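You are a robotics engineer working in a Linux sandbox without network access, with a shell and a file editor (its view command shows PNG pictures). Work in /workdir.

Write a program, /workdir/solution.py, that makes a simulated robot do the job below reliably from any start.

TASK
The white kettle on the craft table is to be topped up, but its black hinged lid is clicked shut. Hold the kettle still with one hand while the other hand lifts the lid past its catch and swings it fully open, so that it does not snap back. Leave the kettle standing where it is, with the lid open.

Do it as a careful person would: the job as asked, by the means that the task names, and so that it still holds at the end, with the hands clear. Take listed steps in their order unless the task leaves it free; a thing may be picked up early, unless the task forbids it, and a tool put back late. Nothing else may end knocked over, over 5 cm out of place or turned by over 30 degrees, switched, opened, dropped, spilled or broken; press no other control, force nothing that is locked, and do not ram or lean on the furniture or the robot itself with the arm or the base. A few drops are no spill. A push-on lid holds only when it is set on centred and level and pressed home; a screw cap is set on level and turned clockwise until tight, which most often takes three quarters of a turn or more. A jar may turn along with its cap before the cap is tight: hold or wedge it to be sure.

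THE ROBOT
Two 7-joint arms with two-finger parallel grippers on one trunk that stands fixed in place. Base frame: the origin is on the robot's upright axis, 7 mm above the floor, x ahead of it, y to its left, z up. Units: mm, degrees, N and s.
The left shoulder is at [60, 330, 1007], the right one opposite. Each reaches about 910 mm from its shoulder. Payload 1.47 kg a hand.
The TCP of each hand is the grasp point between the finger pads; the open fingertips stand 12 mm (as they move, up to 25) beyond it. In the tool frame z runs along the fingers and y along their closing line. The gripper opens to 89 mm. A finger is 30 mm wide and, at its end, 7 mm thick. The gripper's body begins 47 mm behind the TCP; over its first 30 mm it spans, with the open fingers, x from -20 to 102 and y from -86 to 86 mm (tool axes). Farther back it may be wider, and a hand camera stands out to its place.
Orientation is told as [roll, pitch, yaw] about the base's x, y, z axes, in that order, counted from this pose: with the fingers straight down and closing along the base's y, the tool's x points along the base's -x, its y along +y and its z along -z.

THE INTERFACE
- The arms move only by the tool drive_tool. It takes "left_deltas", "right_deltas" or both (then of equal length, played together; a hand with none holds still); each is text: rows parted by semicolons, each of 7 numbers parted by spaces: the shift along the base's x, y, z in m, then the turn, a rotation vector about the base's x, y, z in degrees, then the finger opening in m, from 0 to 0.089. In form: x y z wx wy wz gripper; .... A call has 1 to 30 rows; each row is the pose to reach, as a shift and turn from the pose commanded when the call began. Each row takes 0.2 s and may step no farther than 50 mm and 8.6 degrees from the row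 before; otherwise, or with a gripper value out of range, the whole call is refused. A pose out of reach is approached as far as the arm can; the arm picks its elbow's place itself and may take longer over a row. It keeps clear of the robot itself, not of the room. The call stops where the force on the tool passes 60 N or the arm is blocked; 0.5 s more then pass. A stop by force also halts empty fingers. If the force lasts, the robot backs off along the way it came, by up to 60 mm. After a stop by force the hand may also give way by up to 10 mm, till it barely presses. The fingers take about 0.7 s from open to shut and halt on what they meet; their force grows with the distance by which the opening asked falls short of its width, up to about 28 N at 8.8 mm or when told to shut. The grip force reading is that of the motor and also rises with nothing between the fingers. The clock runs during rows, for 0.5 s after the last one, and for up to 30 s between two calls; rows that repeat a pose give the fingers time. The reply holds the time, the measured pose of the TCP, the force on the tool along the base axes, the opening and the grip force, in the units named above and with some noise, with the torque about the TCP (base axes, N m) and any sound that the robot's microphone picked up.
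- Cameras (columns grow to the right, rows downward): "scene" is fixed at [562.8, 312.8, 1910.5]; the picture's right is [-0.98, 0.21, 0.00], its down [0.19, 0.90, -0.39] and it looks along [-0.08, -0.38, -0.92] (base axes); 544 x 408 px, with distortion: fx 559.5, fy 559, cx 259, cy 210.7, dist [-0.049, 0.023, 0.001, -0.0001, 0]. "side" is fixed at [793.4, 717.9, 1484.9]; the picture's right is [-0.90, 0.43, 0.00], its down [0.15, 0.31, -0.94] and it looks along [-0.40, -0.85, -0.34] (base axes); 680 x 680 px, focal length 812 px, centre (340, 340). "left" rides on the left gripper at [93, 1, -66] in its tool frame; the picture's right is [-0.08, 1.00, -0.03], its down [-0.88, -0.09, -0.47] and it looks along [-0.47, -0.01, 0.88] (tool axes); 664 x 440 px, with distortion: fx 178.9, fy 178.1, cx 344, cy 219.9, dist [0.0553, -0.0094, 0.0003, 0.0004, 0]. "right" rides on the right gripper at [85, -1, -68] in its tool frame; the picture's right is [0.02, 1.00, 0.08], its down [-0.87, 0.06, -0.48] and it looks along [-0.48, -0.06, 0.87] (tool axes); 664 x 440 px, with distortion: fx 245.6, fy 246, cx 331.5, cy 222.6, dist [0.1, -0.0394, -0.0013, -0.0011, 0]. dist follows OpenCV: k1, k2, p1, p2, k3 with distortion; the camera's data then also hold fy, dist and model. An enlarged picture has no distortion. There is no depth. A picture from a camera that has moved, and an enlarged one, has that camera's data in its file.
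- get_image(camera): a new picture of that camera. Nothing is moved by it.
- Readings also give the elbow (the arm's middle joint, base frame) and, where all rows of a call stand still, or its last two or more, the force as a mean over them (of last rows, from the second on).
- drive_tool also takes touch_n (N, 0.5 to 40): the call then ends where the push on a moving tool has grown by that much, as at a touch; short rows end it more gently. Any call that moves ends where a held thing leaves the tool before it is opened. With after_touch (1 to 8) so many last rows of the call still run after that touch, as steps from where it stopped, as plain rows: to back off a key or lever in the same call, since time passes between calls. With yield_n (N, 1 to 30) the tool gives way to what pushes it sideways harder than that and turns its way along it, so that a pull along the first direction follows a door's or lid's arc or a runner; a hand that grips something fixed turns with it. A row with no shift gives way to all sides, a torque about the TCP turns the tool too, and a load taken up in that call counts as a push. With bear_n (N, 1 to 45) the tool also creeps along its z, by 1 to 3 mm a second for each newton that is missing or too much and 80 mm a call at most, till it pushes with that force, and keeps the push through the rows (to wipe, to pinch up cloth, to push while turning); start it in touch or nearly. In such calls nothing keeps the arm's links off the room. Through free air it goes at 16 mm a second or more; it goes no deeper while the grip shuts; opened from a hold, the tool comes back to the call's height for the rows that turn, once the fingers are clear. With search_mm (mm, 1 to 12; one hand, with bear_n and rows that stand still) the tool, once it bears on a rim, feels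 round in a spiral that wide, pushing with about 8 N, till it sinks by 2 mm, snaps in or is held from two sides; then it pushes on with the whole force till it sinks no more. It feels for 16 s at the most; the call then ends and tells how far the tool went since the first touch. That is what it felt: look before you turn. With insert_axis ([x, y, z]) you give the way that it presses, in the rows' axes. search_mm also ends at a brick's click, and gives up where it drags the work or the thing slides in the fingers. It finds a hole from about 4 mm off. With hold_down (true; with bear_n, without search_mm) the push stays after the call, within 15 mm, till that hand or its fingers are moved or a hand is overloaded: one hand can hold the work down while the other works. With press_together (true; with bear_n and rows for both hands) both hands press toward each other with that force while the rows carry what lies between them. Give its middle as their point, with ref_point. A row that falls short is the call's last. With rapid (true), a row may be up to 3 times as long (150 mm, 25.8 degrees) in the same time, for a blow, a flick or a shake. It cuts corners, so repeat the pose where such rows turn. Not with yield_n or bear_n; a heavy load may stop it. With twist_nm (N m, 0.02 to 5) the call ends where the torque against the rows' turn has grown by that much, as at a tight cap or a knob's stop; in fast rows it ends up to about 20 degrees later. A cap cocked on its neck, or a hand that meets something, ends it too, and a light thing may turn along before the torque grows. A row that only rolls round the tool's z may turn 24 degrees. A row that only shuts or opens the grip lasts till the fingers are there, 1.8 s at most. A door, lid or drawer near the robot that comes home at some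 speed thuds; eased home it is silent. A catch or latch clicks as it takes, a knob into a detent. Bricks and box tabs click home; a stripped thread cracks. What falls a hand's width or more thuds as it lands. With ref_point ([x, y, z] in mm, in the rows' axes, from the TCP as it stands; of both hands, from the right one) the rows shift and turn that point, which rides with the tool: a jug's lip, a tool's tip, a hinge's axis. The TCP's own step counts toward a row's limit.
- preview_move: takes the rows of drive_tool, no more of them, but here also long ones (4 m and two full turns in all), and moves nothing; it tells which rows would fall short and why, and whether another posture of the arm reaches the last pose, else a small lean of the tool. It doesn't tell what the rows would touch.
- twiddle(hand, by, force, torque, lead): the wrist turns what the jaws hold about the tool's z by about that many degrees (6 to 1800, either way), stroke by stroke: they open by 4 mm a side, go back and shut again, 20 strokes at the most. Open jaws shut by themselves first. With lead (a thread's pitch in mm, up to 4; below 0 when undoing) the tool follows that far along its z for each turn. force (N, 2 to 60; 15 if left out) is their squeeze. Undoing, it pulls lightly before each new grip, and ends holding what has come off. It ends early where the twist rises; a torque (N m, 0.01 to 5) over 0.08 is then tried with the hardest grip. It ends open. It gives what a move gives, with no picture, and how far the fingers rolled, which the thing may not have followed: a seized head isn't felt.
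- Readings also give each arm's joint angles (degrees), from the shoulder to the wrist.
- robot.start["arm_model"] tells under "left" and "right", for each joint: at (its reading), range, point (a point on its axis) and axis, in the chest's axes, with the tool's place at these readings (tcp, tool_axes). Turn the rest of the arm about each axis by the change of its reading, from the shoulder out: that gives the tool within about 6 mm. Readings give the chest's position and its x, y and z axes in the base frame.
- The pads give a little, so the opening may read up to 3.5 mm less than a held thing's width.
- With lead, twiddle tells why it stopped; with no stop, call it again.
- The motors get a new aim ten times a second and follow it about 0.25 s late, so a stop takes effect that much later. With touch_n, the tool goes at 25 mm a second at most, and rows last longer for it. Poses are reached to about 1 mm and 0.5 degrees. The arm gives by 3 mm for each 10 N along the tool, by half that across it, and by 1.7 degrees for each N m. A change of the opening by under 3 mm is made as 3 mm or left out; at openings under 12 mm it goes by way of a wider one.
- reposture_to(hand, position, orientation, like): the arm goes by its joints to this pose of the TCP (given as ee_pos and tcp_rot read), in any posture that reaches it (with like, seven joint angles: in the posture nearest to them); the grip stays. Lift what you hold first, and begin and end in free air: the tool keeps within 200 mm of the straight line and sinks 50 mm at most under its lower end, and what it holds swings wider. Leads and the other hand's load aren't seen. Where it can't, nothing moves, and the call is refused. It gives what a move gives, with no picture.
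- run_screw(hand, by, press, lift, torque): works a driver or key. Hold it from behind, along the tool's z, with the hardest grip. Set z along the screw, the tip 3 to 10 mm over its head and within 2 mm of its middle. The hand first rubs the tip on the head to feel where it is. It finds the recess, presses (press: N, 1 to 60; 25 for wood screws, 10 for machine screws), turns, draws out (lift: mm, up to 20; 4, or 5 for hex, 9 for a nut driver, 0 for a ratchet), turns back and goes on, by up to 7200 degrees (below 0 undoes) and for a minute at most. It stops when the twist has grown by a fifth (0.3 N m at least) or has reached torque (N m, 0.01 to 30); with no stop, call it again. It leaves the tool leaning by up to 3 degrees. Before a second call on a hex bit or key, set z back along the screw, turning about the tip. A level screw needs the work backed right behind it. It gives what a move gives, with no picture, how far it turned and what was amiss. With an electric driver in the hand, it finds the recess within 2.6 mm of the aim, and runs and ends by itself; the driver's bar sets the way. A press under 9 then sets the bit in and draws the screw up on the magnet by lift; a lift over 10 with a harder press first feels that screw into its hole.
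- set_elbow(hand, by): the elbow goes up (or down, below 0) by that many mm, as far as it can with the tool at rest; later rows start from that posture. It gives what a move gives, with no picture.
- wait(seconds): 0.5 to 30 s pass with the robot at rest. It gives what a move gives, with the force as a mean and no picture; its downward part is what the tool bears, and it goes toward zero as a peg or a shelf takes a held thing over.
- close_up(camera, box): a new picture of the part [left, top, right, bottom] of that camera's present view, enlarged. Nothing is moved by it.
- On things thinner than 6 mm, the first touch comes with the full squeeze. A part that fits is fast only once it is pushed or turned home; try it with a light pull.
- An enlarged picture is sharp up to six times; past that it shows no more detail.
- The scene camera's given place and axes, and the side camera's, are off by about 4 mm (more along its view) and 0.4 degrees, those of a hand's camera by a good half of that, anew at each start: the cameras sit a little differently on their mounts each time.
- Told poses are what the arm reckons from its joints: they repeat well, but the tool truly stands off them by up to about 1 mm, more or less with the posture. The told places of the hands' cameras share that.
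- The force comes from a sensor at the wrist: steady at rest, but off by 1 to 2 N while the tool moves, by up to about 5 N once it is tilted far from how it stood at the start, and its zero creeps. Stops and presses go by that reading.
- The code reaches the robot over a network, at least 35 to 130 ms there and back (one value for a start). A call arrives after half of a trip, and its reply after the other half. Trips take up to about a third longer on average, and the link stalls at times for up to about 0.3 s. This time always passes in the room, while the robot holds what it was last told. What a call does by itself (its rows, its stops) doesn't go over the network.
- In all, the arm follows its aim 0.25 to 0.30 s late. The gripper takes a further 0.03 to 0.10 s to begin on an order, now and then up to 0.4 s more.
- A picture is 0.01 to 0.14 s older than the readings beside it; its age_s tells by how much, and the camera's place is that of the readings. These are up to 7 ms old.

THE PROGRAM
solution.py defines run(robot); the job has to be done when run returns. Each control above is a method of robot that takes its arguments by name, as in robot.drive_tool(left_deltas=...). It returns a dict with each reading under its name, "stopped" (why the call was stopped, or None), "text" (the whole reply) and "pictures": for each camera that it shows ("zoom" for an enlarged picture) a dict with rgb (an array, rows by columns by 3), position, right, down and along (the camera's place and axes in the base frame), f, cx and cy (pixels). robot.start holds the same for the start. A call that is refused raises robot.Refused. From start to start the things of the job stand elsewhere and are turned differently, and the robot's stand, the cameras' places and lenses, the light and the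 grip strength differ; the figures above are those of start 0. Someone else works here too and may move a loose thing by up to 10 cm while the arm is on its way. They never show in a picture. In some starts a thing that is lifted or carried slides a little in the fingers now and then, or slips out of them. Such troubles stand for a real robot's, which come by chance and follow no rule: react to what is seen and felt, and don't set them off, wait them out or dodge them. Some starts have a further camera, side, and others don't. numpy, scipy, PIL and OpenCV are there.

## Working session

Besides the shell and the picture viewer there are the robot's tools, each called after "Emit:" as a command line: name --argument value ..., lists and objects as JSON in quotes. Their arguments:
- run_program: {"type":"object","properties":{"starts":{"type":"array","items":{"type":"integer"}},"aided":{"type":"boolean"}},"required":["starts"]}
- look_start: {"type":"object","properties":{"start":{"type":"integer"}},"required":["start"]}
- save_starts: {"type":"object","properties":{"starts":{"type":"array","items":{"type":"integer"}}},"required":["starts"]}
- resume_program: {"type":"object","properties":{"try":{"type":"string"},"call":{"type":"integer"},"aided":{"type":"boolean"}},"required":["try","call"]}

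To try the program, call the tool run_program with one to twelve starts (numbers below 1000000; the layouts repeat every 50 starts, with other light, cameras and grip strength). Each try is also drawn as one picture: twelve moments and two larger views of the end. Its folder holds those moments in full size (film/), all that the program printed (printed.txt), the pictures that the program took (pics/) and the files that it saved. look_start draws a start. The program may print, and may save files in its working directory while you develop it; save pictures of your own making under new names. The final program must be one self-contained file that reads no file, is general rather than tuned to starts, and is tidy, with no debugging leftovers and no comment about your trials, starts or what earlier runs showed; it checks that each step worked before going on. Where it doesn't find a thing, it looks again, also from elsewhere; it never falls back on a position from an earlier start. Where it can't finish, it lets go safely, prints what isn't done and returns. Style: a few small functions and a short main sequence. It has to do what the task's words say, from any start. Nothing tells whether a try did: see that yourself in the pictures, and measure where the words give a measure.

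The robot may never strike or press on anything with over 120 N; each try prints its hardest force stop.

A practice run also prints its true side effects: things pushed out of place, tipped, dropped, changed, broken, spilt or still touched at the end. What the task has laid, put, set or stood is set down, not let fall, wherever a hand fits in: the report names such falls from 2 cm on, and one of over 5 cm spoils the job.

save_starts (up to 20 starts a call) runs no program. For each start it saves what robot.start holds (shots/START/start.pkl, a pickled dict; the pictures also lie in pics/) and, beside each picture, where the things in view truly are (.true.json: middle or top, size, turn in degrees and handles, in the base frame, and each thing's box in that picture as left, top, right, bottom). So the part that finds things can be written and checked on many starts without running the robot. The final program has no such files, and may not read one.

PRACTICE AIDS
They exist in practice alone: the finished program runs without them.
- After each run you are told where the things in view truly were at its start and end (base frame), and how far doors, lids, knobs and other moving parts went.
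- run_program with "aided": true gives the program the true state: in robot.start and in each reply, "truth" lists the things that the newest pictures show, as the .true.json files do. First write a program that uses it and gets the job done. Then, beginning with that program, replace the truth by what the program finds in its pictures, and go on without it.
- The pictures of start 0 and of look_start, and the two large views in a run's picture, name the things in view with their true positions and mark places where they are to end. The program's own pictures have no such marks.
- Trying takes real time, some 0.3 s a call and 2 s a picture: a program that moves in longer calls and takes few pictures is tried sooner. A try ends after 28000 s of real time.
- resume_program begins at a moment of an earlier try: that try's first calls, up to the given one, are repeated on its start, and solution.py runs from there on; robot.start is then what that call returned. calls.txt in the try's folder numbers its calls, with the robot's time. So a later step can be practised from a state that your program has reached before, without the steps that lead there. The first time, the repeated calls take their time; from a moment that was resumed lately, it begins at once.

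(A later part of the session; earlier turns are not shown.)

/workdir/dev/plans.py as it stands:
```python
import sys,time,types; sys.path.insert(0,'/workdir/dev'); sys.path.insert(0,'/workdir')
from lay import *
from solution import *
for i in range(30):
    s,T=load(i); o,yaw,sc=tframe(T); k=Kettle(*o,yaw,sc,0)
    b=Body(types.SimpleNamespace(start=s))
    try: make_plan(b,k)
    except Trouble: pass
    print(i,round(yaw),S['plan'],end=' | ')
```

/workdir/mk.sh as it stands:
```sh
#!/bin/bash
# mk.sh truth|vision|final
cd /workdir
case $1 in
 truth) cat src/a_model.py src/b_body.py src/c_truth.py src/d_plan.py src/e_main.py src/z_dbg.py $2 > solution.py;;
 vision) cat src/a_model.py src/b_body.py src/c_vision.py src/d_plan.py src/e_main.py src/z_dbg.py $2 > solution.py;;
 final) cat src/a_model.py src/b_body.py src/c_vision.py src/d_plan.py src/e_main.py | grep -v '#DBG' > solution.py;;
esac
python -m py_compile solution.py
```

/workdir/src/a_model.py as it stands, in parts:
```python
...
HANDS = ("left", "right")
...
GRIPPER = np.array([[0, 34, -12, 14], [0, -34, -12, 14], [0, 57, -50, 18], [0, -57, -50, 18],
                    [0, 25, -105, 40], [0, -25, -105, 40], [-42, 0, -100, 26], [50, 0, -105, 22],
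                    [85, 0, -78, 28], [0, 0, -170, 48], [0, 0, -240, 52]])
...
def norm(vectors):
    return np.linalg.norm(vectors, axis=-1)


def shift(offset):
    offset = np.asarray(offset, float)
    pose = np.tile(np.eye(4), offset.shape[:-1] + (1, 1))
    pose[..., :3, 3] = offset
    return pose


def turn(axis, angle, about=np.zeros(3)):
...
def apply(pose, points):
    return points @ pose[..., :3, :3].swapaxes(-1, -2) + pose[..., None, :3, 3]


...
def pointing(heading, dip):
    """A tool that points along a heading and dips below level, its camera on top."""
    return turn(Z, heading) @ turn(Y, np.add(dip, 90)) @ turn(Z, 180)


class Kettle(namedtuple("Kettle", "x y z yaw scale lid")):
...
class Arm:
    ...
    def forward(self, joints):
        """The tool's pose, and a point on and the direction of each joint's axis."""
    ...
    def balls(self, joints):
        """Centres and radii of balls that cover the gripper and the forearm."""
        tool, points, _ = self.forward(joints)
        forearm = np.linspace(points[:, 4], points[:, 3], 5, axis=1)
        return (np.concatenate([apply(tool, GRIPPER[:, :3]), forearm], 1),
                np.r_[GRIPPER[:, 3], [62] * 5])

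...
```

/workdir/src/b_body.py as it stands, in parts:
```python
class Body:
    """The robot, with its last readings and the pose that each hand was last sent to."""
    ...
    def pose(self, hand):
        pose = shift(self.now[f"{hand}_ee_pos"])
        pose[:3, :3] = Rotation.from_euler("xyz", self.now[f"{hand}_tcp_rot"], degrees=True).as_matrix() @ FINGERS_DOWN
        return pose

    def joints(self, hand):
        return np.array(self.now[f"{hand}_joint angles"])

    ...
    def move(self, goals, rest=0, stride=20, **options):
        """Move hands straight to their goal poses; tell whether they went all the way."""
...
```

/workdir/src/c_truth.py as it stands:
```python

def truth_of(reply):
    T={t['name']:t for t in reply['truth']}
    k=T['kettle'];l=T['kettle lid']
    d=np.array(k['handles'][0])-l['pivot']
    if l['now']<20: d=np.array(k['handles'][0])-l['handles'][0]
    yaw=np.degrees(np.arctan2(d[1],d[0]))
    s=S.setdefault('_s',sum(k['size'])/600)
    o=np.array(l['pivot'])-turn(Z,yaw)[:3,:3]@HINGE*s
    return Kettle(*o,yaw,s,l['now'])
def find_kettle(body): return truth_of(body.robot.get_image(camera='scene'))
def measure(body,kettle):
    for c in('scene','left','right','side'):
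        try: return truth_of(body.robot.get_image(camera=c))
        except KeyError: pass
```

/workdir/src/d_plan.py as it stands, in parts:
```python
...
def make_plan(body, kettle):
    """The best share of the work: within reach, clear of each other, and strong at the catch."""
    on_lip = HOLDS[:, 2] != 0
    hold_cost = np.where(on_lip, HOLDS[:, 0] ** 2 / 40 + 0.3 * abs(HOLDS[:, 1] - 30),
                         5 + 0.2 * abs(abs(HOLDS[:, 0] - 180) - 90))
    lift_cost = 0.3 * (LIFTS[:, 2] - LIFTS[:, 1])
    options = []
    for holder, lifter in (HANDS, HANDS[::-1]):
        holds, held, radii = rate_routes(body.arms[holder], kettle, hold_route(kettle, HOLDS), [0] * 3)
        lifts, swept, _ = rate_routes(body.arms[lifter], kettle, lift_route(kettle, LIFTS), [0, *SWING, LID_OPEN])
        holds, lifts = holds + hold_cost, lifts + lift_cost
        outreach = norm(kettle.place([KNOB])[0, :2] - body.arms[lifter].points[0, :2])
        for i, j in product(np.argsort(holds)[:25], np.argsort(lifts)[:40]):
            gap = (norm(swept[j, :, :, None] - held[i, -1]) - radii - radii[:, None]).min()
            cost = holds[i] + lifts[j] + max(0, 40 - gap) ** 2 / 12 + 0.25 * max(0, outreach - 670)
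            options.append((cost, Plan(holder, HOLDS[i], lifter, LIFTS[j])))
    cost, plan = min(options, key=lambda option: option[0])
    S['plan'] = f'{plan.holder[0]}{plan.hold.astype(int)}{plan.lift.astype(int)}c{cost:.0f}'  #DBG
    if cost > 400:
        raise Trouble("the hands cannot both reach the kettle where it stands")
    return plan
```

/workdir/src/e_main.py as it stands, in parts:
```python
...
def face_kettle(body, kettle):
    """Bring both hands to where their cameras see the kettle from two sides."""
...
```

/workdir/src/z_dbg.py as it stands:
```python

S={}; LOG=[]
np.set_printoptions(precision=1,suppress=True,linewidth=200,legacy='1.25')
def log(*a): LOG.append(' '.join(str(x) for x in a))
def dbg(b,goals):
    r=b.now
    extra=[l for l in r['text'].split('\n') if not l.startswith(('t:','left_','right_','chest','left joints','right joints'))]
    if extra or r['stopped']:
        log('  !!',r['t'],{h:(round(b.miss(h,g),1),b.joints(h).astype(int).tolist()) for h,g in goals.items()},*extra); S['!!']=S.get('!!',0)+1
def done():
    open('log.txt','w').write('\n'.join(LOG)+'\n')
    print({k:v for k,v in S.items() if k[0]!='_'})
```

```bash
cd /workdir && for s in 29 10 7 13; do echo == $s; tr -s ' ' < runs/018_start$s/log.txt; done
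```

```text
== 29
grip hold 7.6 28.6 [ 0.4 -0.4 1.4] [ 0.8 -0.2 0.8]
brace 21 [ 35 17 -6 80 28 50 -42]
braced 37 [ 79 36 -75 77 68 69 -57]
grip knob 24.3 27.9 [-0.6 -0.2 -0.4] [-0.2 -0. 0.5]
 u [0. 3.] [-0.3 -0.5] [-0.3 2. 6. ] tau 0.50 H [-0. -2.5] [-0.5 -0.9] [-0.6 -2.2 0.1] 0.24 24.3 7.6
 u [0.5 6. ] [-0.5 -0.5] [-0.3 1. 13.9] tau 1.09 H [-0.3 -4.1] [-0.7 -1. ] [-0.4 -1.3 -3.3] 0.17 24.3 7.6
 u [1.6 9. ] [-0.5 -0.3] [ 1.7 1.1 19.3] tau 1.56 H [-1.2 -7.2] [-0.9 -0.8] [-1.5 -1.2 -7.3] 0.20 24.3 7.6
 u [ 2.7 12. ] [-0.6 -0.6] [ 3. 0.6 22.8] tau 1.84 H [ -2.3 -10.8] [-0.6 -1.8] [ -3.2 -0.7 -11.4] 0.38 24.3 7.6
 u [ 3.6 15. ] [ 8.7 22. ] [-2.9 -0.1 0.8] tau 0.07 H [ -3.2 -14.1] [-1.3 -2.2] [ -3.1 2. -14. ] 0.29 23.9 7.6
 s 22 0.04 [ 1.6 1. -2.6] [ 2.2 -0.7 0.4] 24.3
 s 34 0.07 [ 1.5 2.4 -1.9] [1.9 0.1 0.2] 24.3
 s 46 -0.06 [ 1.8 1.6 -1. ] [ 1.3 -0.6 0.3] 24.3
 s 58 0.00 [ 1.6 1.2 -0.5] [ 1.3 -0.1 0.1] 24.3
 s 70 -0.01 [ 1.8 0.5 -0.4] [ 1.6 -0.1 0.2] 24.3
 s 72 -0.05 [0.1 1.6 1.3] [ 1.9 -0.8 -0.5] 24.3
 s 74 -0.04 [ 0.8 1.9 -0. ] [ 1.8 0.3 -0.5] 24.3
 s 76 -0.08 [-0.1 1.7 -0.2] [ 2.6 -0.4 0.2] 24.3
 s 78 -0.07 [ 1.8 0.4 -0.8] [ 2.8 -0.5 0.1] 24.3
 s 80 -0.06 [0.7 1.5 0.1] [ 2.4 -1. 0.2] 24.3
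 s 82 0.20 [2.1 1.7 0.8] [ 1. -0.4 0.1] 24.3
 s 84 0.37 [2.6 2.3 3. ] [-1.2 -1.2 -1.3] 24.3
== 10
grip hold 8.8 22.1 [-0.1 -0.2 -0.1] [-0.2 -0.4 0.3]
brace 32 [ 18 13 -28 111 82 76 -120]
braced 48 [ 54 34 -77 111 100 99 -119]
grip knob 22.0 21.9 [-1.8 0.3 -0.1] [-0.3 0.1 0.1]
 u [0. 3.] [1. 1.] [-3.6 -1.1 4. ] tau 0.22 H [-0. -2.5] [-0.5 -0.4] [ 3. 0.3 -0.3] 0.22 22.0 8.8
 u [1.2 6. ] [1.3 5.8] [-0.8 -1. 1.9] tau 0.01 H [-1.1 -4. ] [-1.5 -1.5] [ 1.9 -0.7 -2.8] 0.32 22.0 8.8
 u [1.5 9. ] [2.3 8. ] [-1.3 -1.8 3. ] tau 0.03 H [-1.7 -4.5] [-1.5 -1.4] [ 1.2 -0.4 -3.9] 0.27 22.0 8.8
 s 12 0.01 [ 0.2 -0.6 -2.2] [ 2.8 0.1 -1.5] 22.0
 s 24 -0.04 [ 0.6 -1. -0.4] [ 2.1 0. -2.2] 22.0
 s 36 -0.02 [-0.2 -1.6 0.5] [ 2. 0.4 -2.5] 22.0
 s 48 -0.04 [-1. -2.3 0.2] [ 1.6 0.5 -2.6] 22.0
 s 60 -0.05 [-0.5 -0.3 1. ] [ 1.1 0.1 -2.9] 22.0
 s 72 -0.08 [-0.8 -0.7 0.6] [ 1.5 -0.3 -3. ] 22.0
 s 74 -0.08 [-0.8 0.3 0.8] [ 1.4 -0.2 -2.6] 22.0
 s 76 -0.10 [-0.8 0.2 2.1] [ 1.2 -0.2 -2.9] 22.0
 s 78 -0.12 [-1.6 0.2 0.8] [ 1.6 -0.3 -2.9] 22.0
 s 80 -0.14 [-2. -0.1 1. ] [ 1.4 -0.4 -2.9] 22.0
 s 82 0.02 [-1.3 -0.5 2.3] [ 0.7 -0.2 -2.8] 22.0
 s 84 0.23 [-1.4 -0.1 4.5] [-2. 0. -2.9] 22.0
 s 86 0.35 [-0.3 1.2 5.9] [-4.3 0.1 -2.6] 22.0
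== 7
 !! 10.6 {'left': (201.3, [63, 33, 7, 63, -87, 96, 94])} left hand out of reach, approached as far as the arm can: row 1 (row 1: the arm would meet the other arm; short by 17.0 mm and 0.0 degrees)
== 13
grip hold 21.7 28.0 [-2.8 0.3 -0.5] [-0.4 -0.6 0.1]
brace 25 [ 15 22 10 76 -25 66 57]
braced 43 [-19 39 70 73 -60 82 71]
grip knob 22.4 28.0 [-0.6 -0.7 -0.5] [-0.2 0.3 0.3]
 u [0. 3.] [-0. 0.6] [0.3 1.2 6.3] tau 0.41 H [-0. -2.5] [-0.2 -0.6] [-3.2 0.5 -2.1] -0.63 22.4 21.7
 u [-0.1 6. ] [-0.7 0.8] [-0.6 0.1 13.6] tau 1.00 H [ 0.8 -3.3] [-0.7 0.3] [-0.5 -0.5 -3.5] -0.73 22.4 21.7
 u [-0.2 9. ] [-1.1 1. ] [ 0.3 -0.2 19.4] tau 1.29 H [ 1.3 -6.1] [-1.5 0.2] [ 0.2 0.4 -6.3] -1.09 22.4 21.7
 u [-1.8 12. ] [ 3.3 16.6] [-10.1 -4. 4.6] tau 0.07 H [ 2.7 -10.1] [-2.4 0.9] [ 5.2 0.4 -11.3] -0.95 22.4 21.7
 s 18 0.09 [-4.8 -3.2 0.9] [ 5.4 -1.8 -1.7] 22.4
 s 30 0.05 [-5.6 -3.6 4.1] [ 3.6 1.1 -1.5] 22.4
 s 42 0.07 [-4.9 -1. 3.4] [ 1.8 -0.3 -3.9] 22.4
 s 54 0.06 [ 0.1 -0.2 2.1] [ 2.3 0.9 -3.4] 22.4
 s 66 0.09 [0.5 2.6 1.8] [ 1.6 -0.1 -3.4] 22.4
 s 72 0.12 [0.5 1.4 2.3] [ 1.5 0.6 -3.7] 22.4
 s 74 0.05 [-0.2 0.3 0.8] [ 2.9 1.4 -3.3] 22.4
 s 76 0.03 [ 2.1 2.8 -0.1] [ 1.8 0.1 -4. ] 22.4
 s 78 0.02 [ 1.8 0.3 -0.4] [ 2. 0.5 -4.7] 22.4
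 s 80 -0.01 [ 2.6 0.7 -0.6] [ 3. -0.2 -3.6] 22.4
 s 82 0.11 [2.8 1.6 0.4] [ 1.8 -0.7 -3.8] 22.4
 s 84 0.30 [2.8 0.3 3. ] [ 0.2 1.3 -3.8] 22.4
 s 86 0.33 [5.3 0.3 2.8] [-1.3 0.3 -3.2] 22.4
 s 88 0.48 [5. 0.5 4.4] [-2.1 -0. -3.3] 22.4
```

View /workdir/runs/018_start29/film.png

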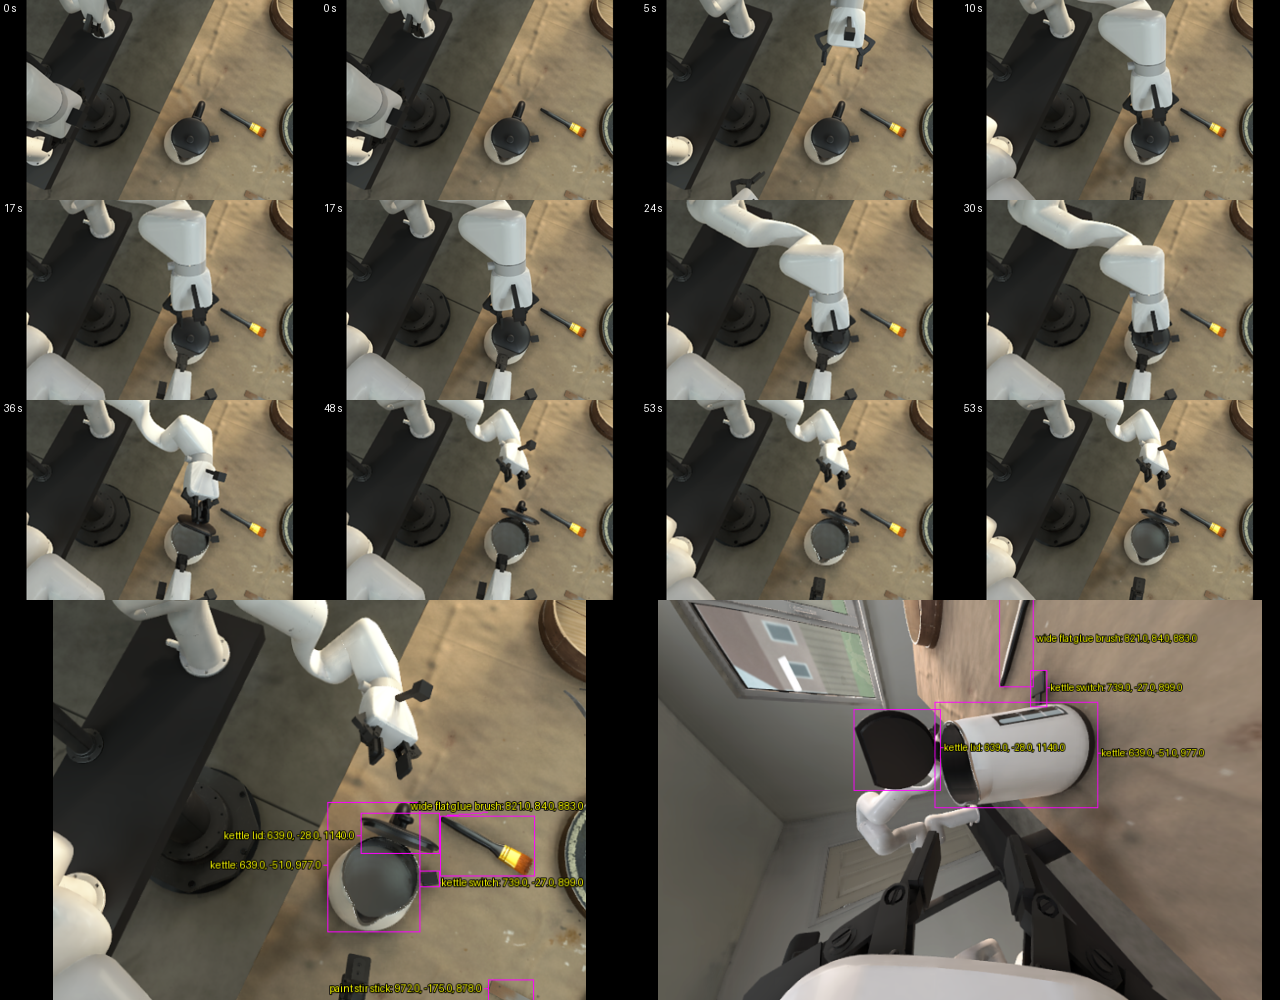

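```bash
cd /workdir && cat > dev/x1.py <<'E'

def run(robot):
    import pickle
    b=Body(robot); rng=np.random.default_rng(1); data=[]
    k=Kettle(620,0,1080,0,1,0); face_kettle(b,k)
    c=np.array([600,0,1290.])
    for n in range(26):
        sep=rng.choice([0,10,30,60,90]); 
        R={h:pointing(sg*sep/2+rng.uniform(-8,8),rng.uniform(0,25))@turn(Z,rng.choice([0,0,-80,80])) for h,sg in zip(HANDS,(-1,1))}
        d=np.array([rng.uniform(-70,70),0,rng.uniform(-40,40)])
        far={h:shift(c+sg*(d/2-Y*170))@R[h] for h,sg in zip(HANDS,(-1,1))}
        b.move({h:shift(-sg*Y*120)@b.pose(h) for h,sg in zip(HANDS,(-1,1))} if n else far); b.move(far)
        b.move({h:shift(c+sg*(d/2+Y*10))@R[h] for h,sg in zip(HANDS,(-1,1))},stride=7,touch_n=4)
        (A,r),(B,_)=[b.arms[h].balls(b.joints(h)[None]) for h in HANDS]
        G=norm(A[0][:,None]-B[0])-r-r[:,None]; i,j=np.unravel_index(G.argmin(),G.shape)
        t=b.now['text']; why='meet' if 'other arm' in t else (b.now['stopped'] or t.split('\n')[-1])[:70]
        print(sep,round(G.min()),i,j,why)
        data.append((b.joints('left'),b.joints('right'),why))
    pickle.dump(data,open('d.pkl','wb'))
E
./mk.sh truth dev/x1.py
```

```text
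(no output)
```

Emit:
run_program --starts '[17]' --aided true

```text
start 17: the program ran to its end; ended at 318 s after 80 calls; force stops 0; side effects: none; picture: runs/019_start17/film.png
truly, at the start (base frame, mm): kettle middle [581.0, -20.0, 887.0], turned 94.0 degrees; kettle lid middle [582.0, -46.0, 979.0], turned to -0.0 degrees (shut 0.0, open 82.0)
truly, at the end (base frame, mm): kettle middle [581.0, -20.0, 887.0], turned 94.0 degrees; kettle lid middle [582.0, -46.0, 979.0], turned to -0.0 degrees (shut 0.0, open 82.0)
truly, parts that move: kettle lid turns from 0 (shut) to 82 (open) degrees: -0 at the start, -0 to -0 on the way, -0 at the end
30 2 6 6 meet
30 -16 8 6 meet
0 -27 10 11 meet
60 2 2 1 meet
30 10 6 1 meet
90 16 0 1 meet
30 -6 6 5 meet
60 -4 0 3 meet
60 11 0 0 meet
10 -9 8 3 meet
90 3 2 1 meet
60 13 0 1 meet
0 -9 11 10 meet
30 -12 4 8 meet
10 -30 12 11 meet
10 -20 10 11 meet
10 -9 6 8 meet
10 0 0 3 stops so far: 4
60 159 8 8 stops so far: 4
0 -5 10 11 stops so far: 4
0 -3 8 3 meet
60 250 2 3 stops so far: 4
30 -24 4 8 meet
60 -6 0 8 meet
30 -3 9 11 meet
10 -15 10 11 meet
```

```bash
cd /workdir && python - <<'E'
import re
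def sub(p,a,b):
    s=open(p).read(); assert a in s,a; open(p,'w').write(s.replace(a,b))
sub('src/a_model.py','''cover the gripper and the forearm."""
        tool, points, _ = self.forward(joints)
        forearm = np.linspace(points[:, 4], points[:, 3], 5, axis=1)
        return (np.concatenate([apply(tool, GRIPPER[:, :3]), forearm], 1),
                np.r_[GRIPPER[:, 3], [62] * 5])''','''cover the gripper and the arm."""
        tool, points, _ = self.forward(joints)
        forearm = np.linspace(points[:, 4], points[:, 3], 5, axis=1)
        upper_arm = np.linspace(points[:, 1], points[:, 2], 3, axis=1)
        return (np.concatenate([apply(tool, GRIPPER[:, :3]), forearm, upper_arm], 1),
                np.r_[GRIPPER[:, 3], [65] * 8])''')
sub('src/d_plan.py','''            gap = (norm(swept[j, :, :, None] - held[i, -1]) - radii - radii[:, None]).min()
''','''            gap = min((norm(moving[:, :, None] - waiting) - radii - radii[:, None]).min()
                      for moving, waiting in ((held[i], swept[j, 0]), (swept[j], held[i, -1])))
''')
E
cat > dev/sub.py <<'E'
def sub(p,a,b):
    p='/workdir/src/'+p; s=open(p).read(); assert s.count(a)==1,(s.count(a),a); open(p,'w').write(s.replace(a,b))
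E
./mk.sh truth; python dev/plans.py
```

```text
0 6 r[-10  20 -90][255  20  20]c45 | 1 101 r[-10  30  90][210  65  65]c399 | 2 -86 l[ 10  30 -90][135  50  50]c14 | 3 -39 l[-10  20  90][105  20  20]c31 | 4 -88 l[ 10  30 -90][165  50  65]c16 | 5 79 r[10 20 90][195  65  65]c7 | 6 -127 r[240  20   0][45 20 20]c25 | 7 138 l[250  20   0][300  20  20]c434 | 8 -109 l[ 10  30 -90][165  65  65]c6 | 9 -91 l[ 10  30 -90][165  50  65]c14 | 10 -33 l[-20  20 -90][105  20  20]c39 | 11 177 l[100  20   0][165  65  95]c44 | 12 43 r[10 20 90][255  20  20]c29 | 13 155 l[100  20   0][180  65  95]c17 | 14 121 l[260  20   0][330  20  20]c15 | 15 -177 r[270   5   0][195  65  80]c518 | 16 -34 l[-20  20 -90][105  20  20]c49 | 17 94 r[-10  20  90][165  65  65]c7 | 18 70 r[10 30 90][195  50  65]c7 | 19 -22 l[ 0 20 90][105  20  20]c134 | 20 -17 l[10 20 90][105  20  20]c35 | 21 -156 r[260  20   0][180  65  95]c19 | 22 108 r[-10  20  90][165  65  65]c7 | 23 -173 l[100  20   0][195  35  95]c53 | 24 -69 l[-10  30 -90][150  50  50]c10 | 25 -111 r[100  20   0][45 35 35]c9 | 26 -104 r[100  20   0][30 35 35]c10 | 27 -25 l[-10  20 -90][105  20  20]c76 | 28 167 l[100  20   0][180  50  95]c38 | 29 90 r[10 30 90][210  50  50]c15 | 
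```

Emit:
run_program --starts '[0,1,2,3,6,7,11,15,16,19,23,27]' --aided true

```text
start 0: the program ran to its end; ended at 48 s after 38 calls; force stops 0; side effects: none; picture: runs/020_start0/film.png
truly, at the start (base frame, mm): kettle middle [618.0, 120.0, 998.0], turned 6.0 degrees; kettle lid middle [589.0, 118.0, 1104.0], turned to -0.0 degrees (shut 0.0, open 82.0)
truly, at the end (base frame, mm): kettle middle [617.0, 121.0, 998.0], turned 7.0 degrees; kettle lid middle [640.0, 124.0, 1165.0], turned to 81.9 degrees (shut 0.0, open 82.0); wide flat glue brush middle [833.0, 229.0, 902.0], turned 6.0 degrees; kettle switch middle [654.0, 23.0, 919.0], turned to 0.0 degrees (shut 0.0, open 14.0)
truly, parts that move: kettle lid turns from 0 (shut) to 82 (open) degrees: -0 at the start, -0 to 82 on the way, 81.9 at the end; kettle switch turns from 0 (shut) to 14 (open) degrees: -0 at the start, -0 to -0 on the way, 0 at the end
{'plan': 'r[-10  20 -90][255  20  20]c44', 'whold': (9.2, 28.1), 'str': 41, 'wknob': (24.8, 28.2), 'str2': 38, 'peak': 0.32, 'stop': 82.0}

start 1: the program ran to its end; ended at 51 s after 40 calls; force stops 0; side effects: none; picture: runs/020_start1/film.png
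truly, at the start (base frame, mm): kettle middle [588.0, 293.0, 1023.0], turned 101.0 degrees; kettle lid middle [593.0, 264.0, 1129.0], turned to -0.0 degrees (shut 0.0, open 82.0)
truly, at the end (base frame, mm): kettle middle [588.0, 294.0, 1023.0], turned 101.0 degrees; kettle lid middle [583.0, 316.0, 1190.0], turned to 82.0 degrees (shut 0.0, open 82.0); kettle switch middle [683.0, 339.0, 942.0], turned to 0.0 degrees (shut 0.0, open 14.0); wide flat glue brush middle [846.0, 153.0, 926.0], turned 10.0 degrees; short speckled paper offcut middle [840.0, 604.0, 919.0], its own corners [[894.0, 580.0, 919.0], [805.0, 628.0, 919.0], [787.0, 625.0, 919.0], [888.0, 569.0, 919.0]], 100% lying open
truly, parts that move: kettle lid turns from 0 (shut) to 82 (open) degrees: -0 at the start, -0 to 82 on the way, 82 at the end; kettle switch turns from 0 (shut) to 14 (open) degrees: -0 at the start, -0 to -0 on the way, 0 at the end
{'plan': 'r[-10  30  90][210  65  65]c377', 'whold': (12.4, 27.9), 'str': 38, 'wknob': (25.2, 27.9), 'str2': 36, 'peak': 1.13, 'stop': 84.0}

start 2: the program ran to its end; ended at 51 s after 39 calls; force stops 0; side effects: none; picture: runs/020_start2/film.png
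truly, at the start (base frame, mm): kettle middle [747.0, -199.0, 1006.0], turned -86.0 degrees; kettle lid middle [745.0, -170.0, 1112.0], turned to -0.0 degrees (shut 0.0, open 82.0)
truly, at the end (base frame, mm): kettle middle [747.0, -200.0, 1006.0], turned -85.0 degrees; kettle lid middle [750.0, -222.0, 1172.0], turned to 81.7 degrees (shut 0.0, open 82.0); kettle switch middle [649.0, -233.0, 927.0], turned to 0.0 degrees (shut 0.0, open 14.0); dark blue felt squeegee middle [876.0, -364.0, 906.0], turned -141.0 degrees; wide flat glue brush middle [875.0, 37.0, 910.0], turned 46.0 degrees; round paint brush middle [945.0, -288.0, 911.0], turned -23.0 degrees; heat tool switch middle [980.0, -588.0, 963.0], slid to 0.0 (shut 0.0, open 9.0); craft heat tool middle [957.0, -585.0, 931.0], turned 174.0 degrees; paint stir stick middle [1011.0, -211.0, 906.0], turned -61.0 degrees; steel teaspoon middle [1070.0, -313.0, 979.0], turned -110.0 degrees; white tea mug middle [1094.0, -296.0, 966.0], turned -96.0 degrees
truly, parts that move: kettle lid turns from 0 (shut) to 82 (open) degrees: -0 at the start, -0 to 82 on the way, 81.7 at the end; kettle switch turns from 0 (shut) to 14 (open) degrees: 0 at the start, 0 to 0 on the way, 0 at the end; heat tool switch slides from 0 (shut) to 9 (open) mm: 0 at the start, 0 to 0 on the way, 0 at the end
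{'plan': 'l[ 10  30 -90][135  50  50]c14', 'whold': (7.5, 27.9), 'str': 45, 'wknob': (24.5, 27.9), 'str2': 40, 'peak': 0.15, 'stop': 84.0}

start 3: the program ran to its end; ended at 55 s after 40 calls; force stops 0; side effects: none; picture: runs/020_start3/film.png
truly, at the start (base frame, mm): kettle middle [726.0, -165.0, 920.0], turned -39.0 degrees; kettle lid middle [706.0, -148.0, 1016.0], turned to -0.0 degrees (shut 0.0, open 82.0)
truly, at the end (base frame, mm): kettle middle [727.0, -161.0, 920.0], turned -39.0 degrees; kettle lid middle [743.0, -174.0, 1071.0], turned to 81.7 degrees (shut 0.0, open 82.0); kettle switch middle [687.0, -248.0, 848.0], turned to 0.0 degrees (shut 0.0, open 14.0); dark blue felt squeegee middle [898.0, -238.0, 829.0], turned -92.0 degrees; round paint brush middle [969.0, -156.0, 834.0], turned -10.0 degrees; heat tool switch middle [1056.0, -419.0, 881.0], slid to 0.0 (shut 0.0, open 9.0); heat tool plug middle [948.0, -614.0, 896.0], turned -175.0 degrees; craft heat tool middle [1034.0, -421.0, 852.0], turned -175.0 degrees; wide flat glue brush middle [913.0, 65.0, 833.0], turned 46.0 degrees; steel teaspoon middle [1045.0, -129.0, 895.0], turned -107.0 degrees; white tea mug middle [1066.0, -112.0, 883.0], turned -93.0 degrees
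truly, parts that move: kettle lid turns from 0 (shut) to 82 (open) degrees: -0 at the start, -0 to 82 on the way, 81.7 at the end; kettle switch turns from 0 (shut) to 14 (open) degrees: 0 at the start, 0 to 0 on the way, 0 at the end; heat tool switch slides from 0 (shut) to 9 (open) mm: 0 at the start, 0 to 0 on the way, 0 at the end
{'plan': 'l[-10  20  90][105  20  20]c31', 'whold': (8.2, 27.7), 'str': 43, 'wknob': (22.4, 28.1), 'str2': 43, 'peak': 1.14, 'stop': 86.0}

start 6: the program ran to its end; ended at 42 s after 35 calls; force stops 0; side effects: kettle lid is still touched; kettle is still touched; picture: runs/020_start6/film.png
truly, at the start (base frame, mm): kettle middle [616.0, -127.0, 892.0], turned -127.0 degrees; kettle lid middle [632.0, -107.0, 985.0], turned to -0.0 degrees (shut 0.0, open 82.0); kettle switch middle [532.0, -91.0, 822.0], turned to -0.0 degrees (shut 0.0, open 14.0)
truly, at the end (base frame, mm): kettle middle [616.0, -126.0, 893.0], turned -128.0 degrees; kettle lid middle [632.0, -109.0, 987.0], turned to 0.1 degrees (shut 0.0, open 82.0); kettle switch middle [533.0, -87.0, 824.0], turned to 0.0 degrees (shut 0.0, open 14.0); wide flat glue brush middle [863.0, -90.0, 808.0], turned 23.0 degrees; dark blue felt squeegee middle [837.0, -410.0, 804.0], turned -132.0 degrees; round paint brush middle [872.0, -329.0, 809.0], turned -21.0 degrees; paint stir stick middle [948.0, -257.0, 804.0], turned -105.0 degrees; steel teaspoon middle [958.0, -342.0, 868.0], turned -121.0 degrees; clear glue cup middle [1009.0, -212.0, 830.0], turned -125.0 degrees; white tea mug middle [982.0, -332.0, 856.0], turned -107.0 degrees
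truly, parts that move: kettle lid turns from 0 (shut) to 82 (open) degrees: -0 at the start, -0 to 0.1 on the way, 0.1 at the end; kettle switch turns from 0 (shut) to 14 (open) degrees: -0 at the start, -0 to -0 on the way, 0 at the end; heat tool switch slides from 0 (shut) to 8 (open) mm: 0 at the start, 0 to 0 on the way, 0 at the end
Not done: the catch did not give
{'plan': 'r[240  20   0][30 20 20]c25', 'whold': (20.8, 26.8), 'str': 31, 'wknob': (21.6, 27.0), 'str2': 29, 'peak': 1.63, '!!': 4}

start 7: the program ran to its end; ended at 4 s after 4 calls; force stops 0; side effects: none; picture: runs/020_start7/film.png
truly, at the start (base frame, mm): kettle middle [679.0, -161.0, 1024.0], turned 138.0 degrees; kettle lid middle [701.0, -182.0, 1132.0], turned to -0.0 degrees (shut 0.0, open 82.0)
truly, at the end (base frame, mm): kettle middle [679.0, -161.0, 1024.0], turned 138.0 degrees; kettle lid middle [701.0, -182.0, 1132.0], turned to -0.0 degrees (shut 0.0, open 82.0); kettle switch middle [729.0, -67.0, 942.0], turned to -0.0 degrees (shut 0.0, open 14.0); wide flat glue brush middle [904.0, 40.0, 925.0], turned 68.0 degrees
truly, parts that move: kettle lid turns from 0 (shut) to 82 (open) degrees: -0 at the start, -0 to -0 on the way, -0 at the end; kettle switch turns from 0 (shut) to 14 (open) degrees: -0 at the start, -0 to -0 on the way, -0 at the end
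Not done: the hands cannot both reach the kettle where it stands
{'plan': 'l[250  20   0][300  20  20]c442'}

start 11: the program ran to its end; ended at 47 s after 39 calls; force stops 0; side effects: none; picture: runs/020_start11/film.png
truly, at the start (base frame, mm): kettle middle [641.0, -173.0, 926.0], turned 176.0 degrees; kettle lid middle [668.0, -175.0, 1023.0], turned to -0.0 degrees (shut 0.0, open 82.0); kettle switch middle [624.0, -79.0, 852.0], turned to -0.0 degrees (shut 0.0, open 14.0)
truly, at the end (base frame, mm): kettle middle [640.0, -173.0, 926.0], turned 177.0 degrees; kettle lid middle [619.0, -172.0, 1078.0], turned to 81.7 degrees (shut 0.0, open 82.0); kettle switch middle [621.0, -79.0, 852.0], turned to 0.0 degrees (shut 0.0, open 14.0); wide flat glue brush middle [889.0, 15.0, 837.0], turned -26.0 degrees; paint stir stick middle [928.0, -181.0, 833.0], turned -94.0 degrees; round paint brush middle [895.0, -237.0, 838.0], turned -18.0 degrees; dark blue felt squeegee middle [858.0, -330.0, 834.0], turned -125.0 degrees
truly, parts that move: kettle lid turns from 0 (shut) to 82 (open) degrees: -0 at the start, -0 to 82 on the way, 81.7 at the end; kettle switch turns from 0 (shut) to 14 (open) degrees: -0 at the start, -0 to -0 on the way, 0 at the end
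{'plan': 'l[100  20   0][165  65  95]c44', 'whold': (21.8, 28.1), 'str': 41, 'wknob': (22.6, 27.7), 'str2': 41, 'peak': 0.29, 'stop': 86.0}

start 15: the program ran to its end; ended at 4 s after 4 calls; force stops 0; side effects: none; picture: runs/020_start15/film.png
truly, at the start (base frame, mm): kettle middle [635.0, 244.0, 1024.0], turned -177.0 degrees; kettle lid middle [664.0, 244.0, 1131.0], turned to -0.0 degrees (shut 0.0, open 82.0)
truly, at the end (base frame, mm): kettle middle [635.0, 244.0, 1024.0], turned -177.0 degrees; kettle lid middle [664.0, 244.0, 1131.0], turned to -0.0 degrees (shut 0.0, open 82.0); kettle switch middle [604.0, 345.0, 943.0], turned to -0.0 degrees (shut 0.0, open 14.0); wide flat glue brush middle [855.0, 144.0, 926.0], turned 86.0 degrees
truly, parts that move: kettle lid turns from 0 (shut) to 82 (open) degrees: -0 at the start, -0 to -0 on the way, -0 at the end; kettle switch turns from 0 (shut) to 14 (open) degrees: -0 at the start, -0 to -0 on the way, -0 at the end
Not done: the hands cannot both reach the kettle where it stands
{'plan': 'r[270   5   0][195  65  80]c531'}

start 16: the program ran to its end; ended at 54 s after 41 calls; force stops 0; side effects: none; picture: runs/020_start16/film.png
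truly, at the start (base frame, mm): kettle middle [627.0, -106.0, 927.0], turned -33.0 degrees; kettle lid middle [605.0, -91.0, 1024.0], turned to -0.0 degrees (shut 0.0, open 82.0)
truly, at the end (base frame, mm): kettle middle [626.0, -106.0, 927.0], turned -33.0 degrees; kettle lid middle [644.0, -117.0, 1079.0], turned to 81.9 degrees (shut 0.0, open 82.0); kettle switch middle [595.0, -196.0, 855.0], turned to 0.0 degrees (shut 0.0, open 14.0); dark blue felt squeegee middle [880.0, -179.0, 836.0], turned -152.0 degrees; round paint brush middle [918.0, -105.0, 840.0], turned -11.0 degrees; heat tool plug middle [892.0, -564.0, 902.0], turned -175.0 degrees; wide flat glue brush middle [793.0, 237.0, 839.0], turned -11.0 degrees; craft heat tool middle [981.0, -371.0, 858.0], turned -175.0 degrees
truly, parts that move: kettle lid turns from 0 (shut) to 82 (open) degrees: -0 at the start, -0 to 82 on the way, 81.9 at the end; kettle switch turns from 0 (shut) to 14 (open) degrees: -0 at the start, -0 to -0 on the way, 0 at the end
{'plan': 'l[-20  20 -90][105  20  20]c49', 'whold': (8.7, 28.0), 'str': 40, 'wknob': (22.8, 28.1), 'str2': 38, 'peak': 1.84, 'stop': 82.0}

start 19: the program ran to its end; ended at 49 s after 39 calls; force stops 0; side effects: none; picture: runs/020_start19/film.png
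truly, at the start (base frame, mm): kettle middle [689.0, -211.0, 1015.0], turned -21.0 degrees; kettle lid middle [661.0, -199.0, 1122.0], turned to -0.0 degrees (shut 0.0, open 82.0)
truly, at the end (base frame, mm): kettle middle [688.0, -213.0, 1015.0], turned -22.0 degrees; kettle lid middle [709.0, -221.0, 1184.0], turned to 81.9 degrees (shut 0.0, open 82.0); kettle switch middle [672.0, -318.0, 934.0], turned to 0.0 degrees (shut 0.0, open 14.0); dark blue felt squeegee middle [904.0, -356.0, 914.0], turned -130.0 degrees; round paint brush middle [975.0, -252.0, 919.0], turned -20.0 degrees; craft heat tool middle [996.0, -555.0, 938.0], turned 175.0 degrees; paint stir stick middle [1020.0, -187.0, 913.0], turned -132.0 degrees; heat tool plug middle [864.0, -751.0, 988.0], turned 175.0 degrees
truly, parts that move: kettle lid turns from 0 (shut) to 82 (open) degrees: -0 at the start, -0 to 82 on the way, 81.9 at the end; kettle switch turns from 0 (shut) to 14 (open) degrees: -0 at the start, -0 to -0 on the way, 0 at the end
{'plan': 'l[ 0 20 90][105  20  20]c149', 'whold': (7.7, 28.2), 'str': 39, 'wknob': (25.3, 28.3), 'str2': 36, 'peak': 1.6, 'stop': 84.0}

start 23: the program ran to its end; ended at 48 s after 42 calls; force stops 0; side effects: none; picture: runs/020_start23/film.png
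truly, at the start (base frame, mm): kettle middle [682.0, -239.0, 922.0], turned -173.0 degrees; kettle lid middle [709.0, -236.0, 1019.0], turned to -0.0 degrees (shut 0.0, open 82.0)
truly, at the end (base frame, mm): kettle middle [681.0, -237.0, 922.0], turned -171.0 degrees; kettle lid middle [661.0, -240.0, 1074.0], turned to 81.8 degrees (shut 0.0, open 82.0); kettle switch middle [645.0, -149.0, 849.0], turned to 0.0 degrees (shut 0.0, open 14.0); wide flat glue brush middle [853.0, 12.0, 834.0], turned 60.0 degrees; dark blue felt squeegee middle [885.0, -340.0, 831.0], turned -119.0 degrees; round paint brush middle [936.0, -299.0, 835.0], turned -18.0 degrees; paint stir stick middle [978.0, -223.0, 830.0], turned -106.0 degrees
truly, parts that move: kettle lid turns from 0 (shut) to 82 (open) degrees: -0 at the start, -0 to 82 on the way, 81.8 at the end; kettle switch turns from 0 (shut) to 14 (open) degrees: -0 at the start, -0 to -0 on the way, 0 at the end
{'plan': 'l[100  20   0][195  35  95]c53', 'whold': (21.6, 22.8), 'str': 26, 'wknob': (22.8, 22.3), 'str2': 23, 'peak': 1.14, 'stop': 84.0}

start 27: the program ran to its end; ended at 54 s after 42 calls; force stops 0; side effects: none; picture: runs/020_start27/film.png
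truly, at the start (base frame, mm): kettle middle [658.0, 147.0, 917.0], turned -25.0 degrees; kettle lid middle [634.0, 159.0, 1014.0], turned to -0.0 degrees (shut 0.0, open 82.0)
truly, at the end (base frame, mm): kettle middle [657.0, 148.0, 917.0], turned -25.0 degrees; kettle lid middle [677.0, 139.0, 1069.0], turned to 82.0 degrees (shut 0.0, open 82.0); kettle switch middle [639.0, 53.0, 843.0], turned to 0.0 degrees (shut 0.0, open 14.0); wide flat glue brush middle [877.0, 176.0, 828.0], turned -7.0 degrees; round paint brush middle [968.0, -81.0, 829.0], turned -11.0 degrees; dark blue felt squeegee middle [959.0, -172.0, 825.0], turned -99.0 degrees; paint stir stick middle [1005.0, -9.0, 824.0], turned -121.0 degrees
truly, parts that move: kettle lid turns from 0 (shut) to 82 (open) degrees: -0 at the start, -0 to 82 on the way, 82 at the end; kettle switch turns from 0 (shut) to 14 (open) degrees: -0 at the start, -0 to -0 on the way, 0 at the end
{'plan': 'l[-10  20 -90][105  20  20]c76', 'whold': (8.2, 27.8), 'str': 26, 'wknob': (22.8, 27.7), 'str2': 26, 'peak': 0.24, 'stop': 88.0}
```

```bash
cd /workdir && for s in 6 16; do echo == $s; tr -s ' ' < runs/020_start$s/log.txt | grep -v '^ s' | cut -c1-220; done; grep -h '^ u' runs/020_start{0,2,11,27}/log.txt | tr -s ' ' | cut -c1-60
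```

```text
== 6
grip hold 20.8 26.8 [-0.1 0.4 -0.2] [0.8 0.4 0.9]
brace 24 [ 21 37 -9 76 79 78 -111]
brace 28 [ 48 50 -58 76 108 100 -110]
brace 30 [ 54 62 -76 77 125 111 -105]
braced 31 [ 56 73 -89 79 142 119 -99]
grip knob 21.6 27.0 [0. 0.6 0.2] [-0.2 0.3 0.4]
 u [0. 3.] [-0.2 -0.2] [ 0.1 -0. 6.9] tau 0.58 H [-0. -2.5] [-0.1 -0.1] [-2.8 1. -6.1] -0.64 21.6 20.8
 u [-0. 6.] [-0.2 0.9] [ 0.3 -0.6 14.4] tau 0.85 H [ 0.7 -1.7] [-0.3 0.6] [-1.2 0.5 -4.8] -0.93 21.6 20.8
 u [-0.6 9. ] [0.7 2.1] [-0.9 -1.2 19.6] tau 1.05 H [ 1.5 -4.3] [-1. 0.5] [ 0.4 0.5 -8.8] -1.12 21.6 21.2
 u [-1.9 12. ] [1.3 2.3] [-2.8 -1.5 23.4] tau 1.33 H [ 2.9 -7.4] [-0.7 0. ] [ 2.2 1.2 -12.3] -1.35 21.6 21.2
 u [-3.5 15. ] [2.5 2.6] [-5.5 -2. 26.8] tau 1.44 H [ 4.6 -10.7] [-1. -1.6] [ 5.1 2.2 -16.4] -1.37 21.6 21.6
 u [-5.1 18. ] [2.8 2.6] [-7.7 -1.8 27.2] tau 1.45 H [ 6.3 -13.6] [-0.8 -1.7] [ 7.6 2.1 -21.2] -1.53 21.6 22.0
 u [-6.2 21. ] [2.6 2.5] [-8. -1.5 28.1] tau 1.63 H [ 7.5 -14.8] [-0.7 -1.6] [ 8.4 1.8 -21.6] -1.63 21.6 22.0
 u [-7.4 24. ] [2.2 2.2] [-9. -1.3 27.3] tau 1.62 H [ 8.6 -16.2] [-0.6 -1.4] [ 10. 1.4 -23.7] -1.69 21.6 22.0
 u [-8.2 27. ] [1.9 2.3] [-9.9 -1.1 27.1] tau 1.56 H [ 9.1 -16.5] [-0.6 -1.3] [ 10.7 1.3 -25.3] -1.60 21.6 22.0
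 u [-8.8 30. ] [1.6 2.2] [-9.6 -1.4 26.9] tau 1.54 H [ 9.5 -16. ] [-0.7 -1.2] [ 11. 1.2 -23.4] -1.58 21.6 22.0
 u [-9.4 33. ] [2.1 2.1] [-10.9 -0.9 26.2] tau 1.38 H [ 9.7 -16.2] [-0.1 -1.2] [ 11.8 1.1 -23.9] -1.45 21.6 22.0
 !! 37.2 {'left': (35.9, [57, 73, -87, 73, 140, 114, -95]), 'right': (18.6, [10, 45, -26, 85, 63, 108, -139])} stops so far: 1 stopped in row 1 (left hand): the arm was blocked; the commanded pose is now the measured one
 u [-9.5 36. ] [-0.2 1.4] [ 0.8 -0.2 7.6] tau 0.73 H [ 9.6 -15.9] [-1.2 -0.8] [ 0.5 -0.6 -0.1] -0.25 21.6 21.6
 !! 38.7 {'left': (38.9, [57, 74, -88, 74, 141, 115, -95]), 'right': (19.5, [10, 45, -26, 85, 63, 108, -139])} stops so far: 2 stopped in row 2 (left hand): the arm was blocked; the commanded pose is now the measured one
 u [-9.7 39. ] [1.9 2. ] [1.7 0.1 7.8] tau 0.62 H [ 9.5 -17.7] [-0.1 -0.8] [-0.2 -0.2 -1.4] -0.39 21.6 21.6
 !! 40.5 {'left': (41.4, [57, 74, -88, 74, 140, 114, -95]), 'right': (20.8, [10, 45, -25, 85, 63, 108, -139])} stops so far: 3 stopped in row 3 (left hand): the arm was blocked; the commanded pose is now the measured one
 u [-10.1 42. ] [1.7 2.4] [1.2 0.7 6.4] tau 0.50 H [ 9.6 -19.1] [-0.6 -0.9] [ 0. -0.4 -1.8] -0.38 21.6 21.6
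 !! 42.1 {'left': (43.4, [57, 73, -87, 73, 140, 114, -95]), 'right': (21.6, [9, 45, -25, 85, 63, 108, -139])} stops so far: 4 stopped in row 3 (left hand): the arm was blocked; the commanded pose is now the measured one
 u [-10.4 45. ] [2. 3.5] [0.9 0.8 7.6] tau 0.67 H [ 9.5 -19.9] [-1.4 -1.4] [ 0.5 -1.2 -1.5] -0.34 21.6 21.6
== 16
grip hold 8.7 28.0 [-1.2 1.4 -0.1] [ 0.4 -0.7 -0.4]
brace 27 [ 26 0 -24 122 82 62 -116]
brace 33 [ 96 -31 -81 124 55 35 -105]
braced 40 [ 99 -43 -79 126 39 27 -95]
grip knob 22.8 28.1 [-1.8 0.3 0.1] [ 0.1 0.1 -0.2]
 u [0. 3.] [0.6 0.1] [-2.7 -0.7 8.4] tau 0.56 H [-0. -2.5] [-0.2 0.6] [ 2.1 0.3 -2.4] 0.28 22.8 8.5
 u [1.3 6. ] [0.8 0.8] [ 0.2 0.5 16. ] tau 1.08 H [-1.2 -3.7] [-0.4 1.4] [-0.7 0.2 -5.6] 0.30 22.8 8.5
 u [2.5 9. ] [1.2 1.9] [ 1. 0.5 19.1] tau 1.41 H [-2.2 -6.7] [-0.2 2.2] [-0.5 0. -9.4] 0.35 22.8 8.1
 u [ 3.7 12. ] [0.8 2.6] [ 2.6 1.3 23.4] tau 1.84 H [-3.5 -9.3] [-0.9 2.6] [ -2.8 -0.7 -11.9] 0.41 22.8 7.6
 u [ 4.8 15. ] [ 5.1 18.9] [-1.5 -2.9 0.8] tau 0.07 H [ -4.5 -12.7] [-3. -1.5] [ -0.1 -1.1 -11.7] 0.39 22.1 8.5
 u [0. 3.] [-0.3 0.3] [ 3.8 -1.4 2.2] tau 0.32 H [-0. -2.5] 
 u [-0.8 6. ] [0.1 3. ] [-1.8 -0.8 3.8] tau -0.19 H [ 0.5 -3
 u [-0. 9.] [0.3 6.6] [-1.6 -1.7 6.1] tau 0.09 H [-0.7 -3.5]
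 u [ 0.8 12. ] [ 1.3 10. ] [-0.7 -2.6 4.8] tau 0.03 H [-1.2 
 u [0. 3.] [-0.4 1.7] [0.4 1.3 2.5] tau 0.15 H [-0. -2.5] [ 
 u [0.1 6. ] [-0.1 6. ] [-0.9 3.6 2.8] tau -0.02 H [-0.4 -3.
 u [0.5 9. ] [0.8 8.2] [-0.5 3. 3.3] tau 0.05 H [-0.8 -3.6] 
 u [0. 3.] [0.5 0. ] [-1.5 1.1 5.1] tau 0.29 H [-0. -2.5] [-
 u [0.4 6. ] [1.6 7.5] [-4.3 -1.1 3.1] tau 0.08 H [ 0.2 -2.8
 u [0. 3.] [-0.1 0.8] [-2. -1.7 3.4] tau 0.24 H [-0. -2.5] [
 u [0.7 6. ] [0.9 6.1] [-2.1 -2. 2.5] tau 0.06 H [-0.9 -3.7]
 u [1.5 9. ] [1.4 9. ] [-2. -3. 3.3] tau 0.07 H [-1.8 -4.3] 
```

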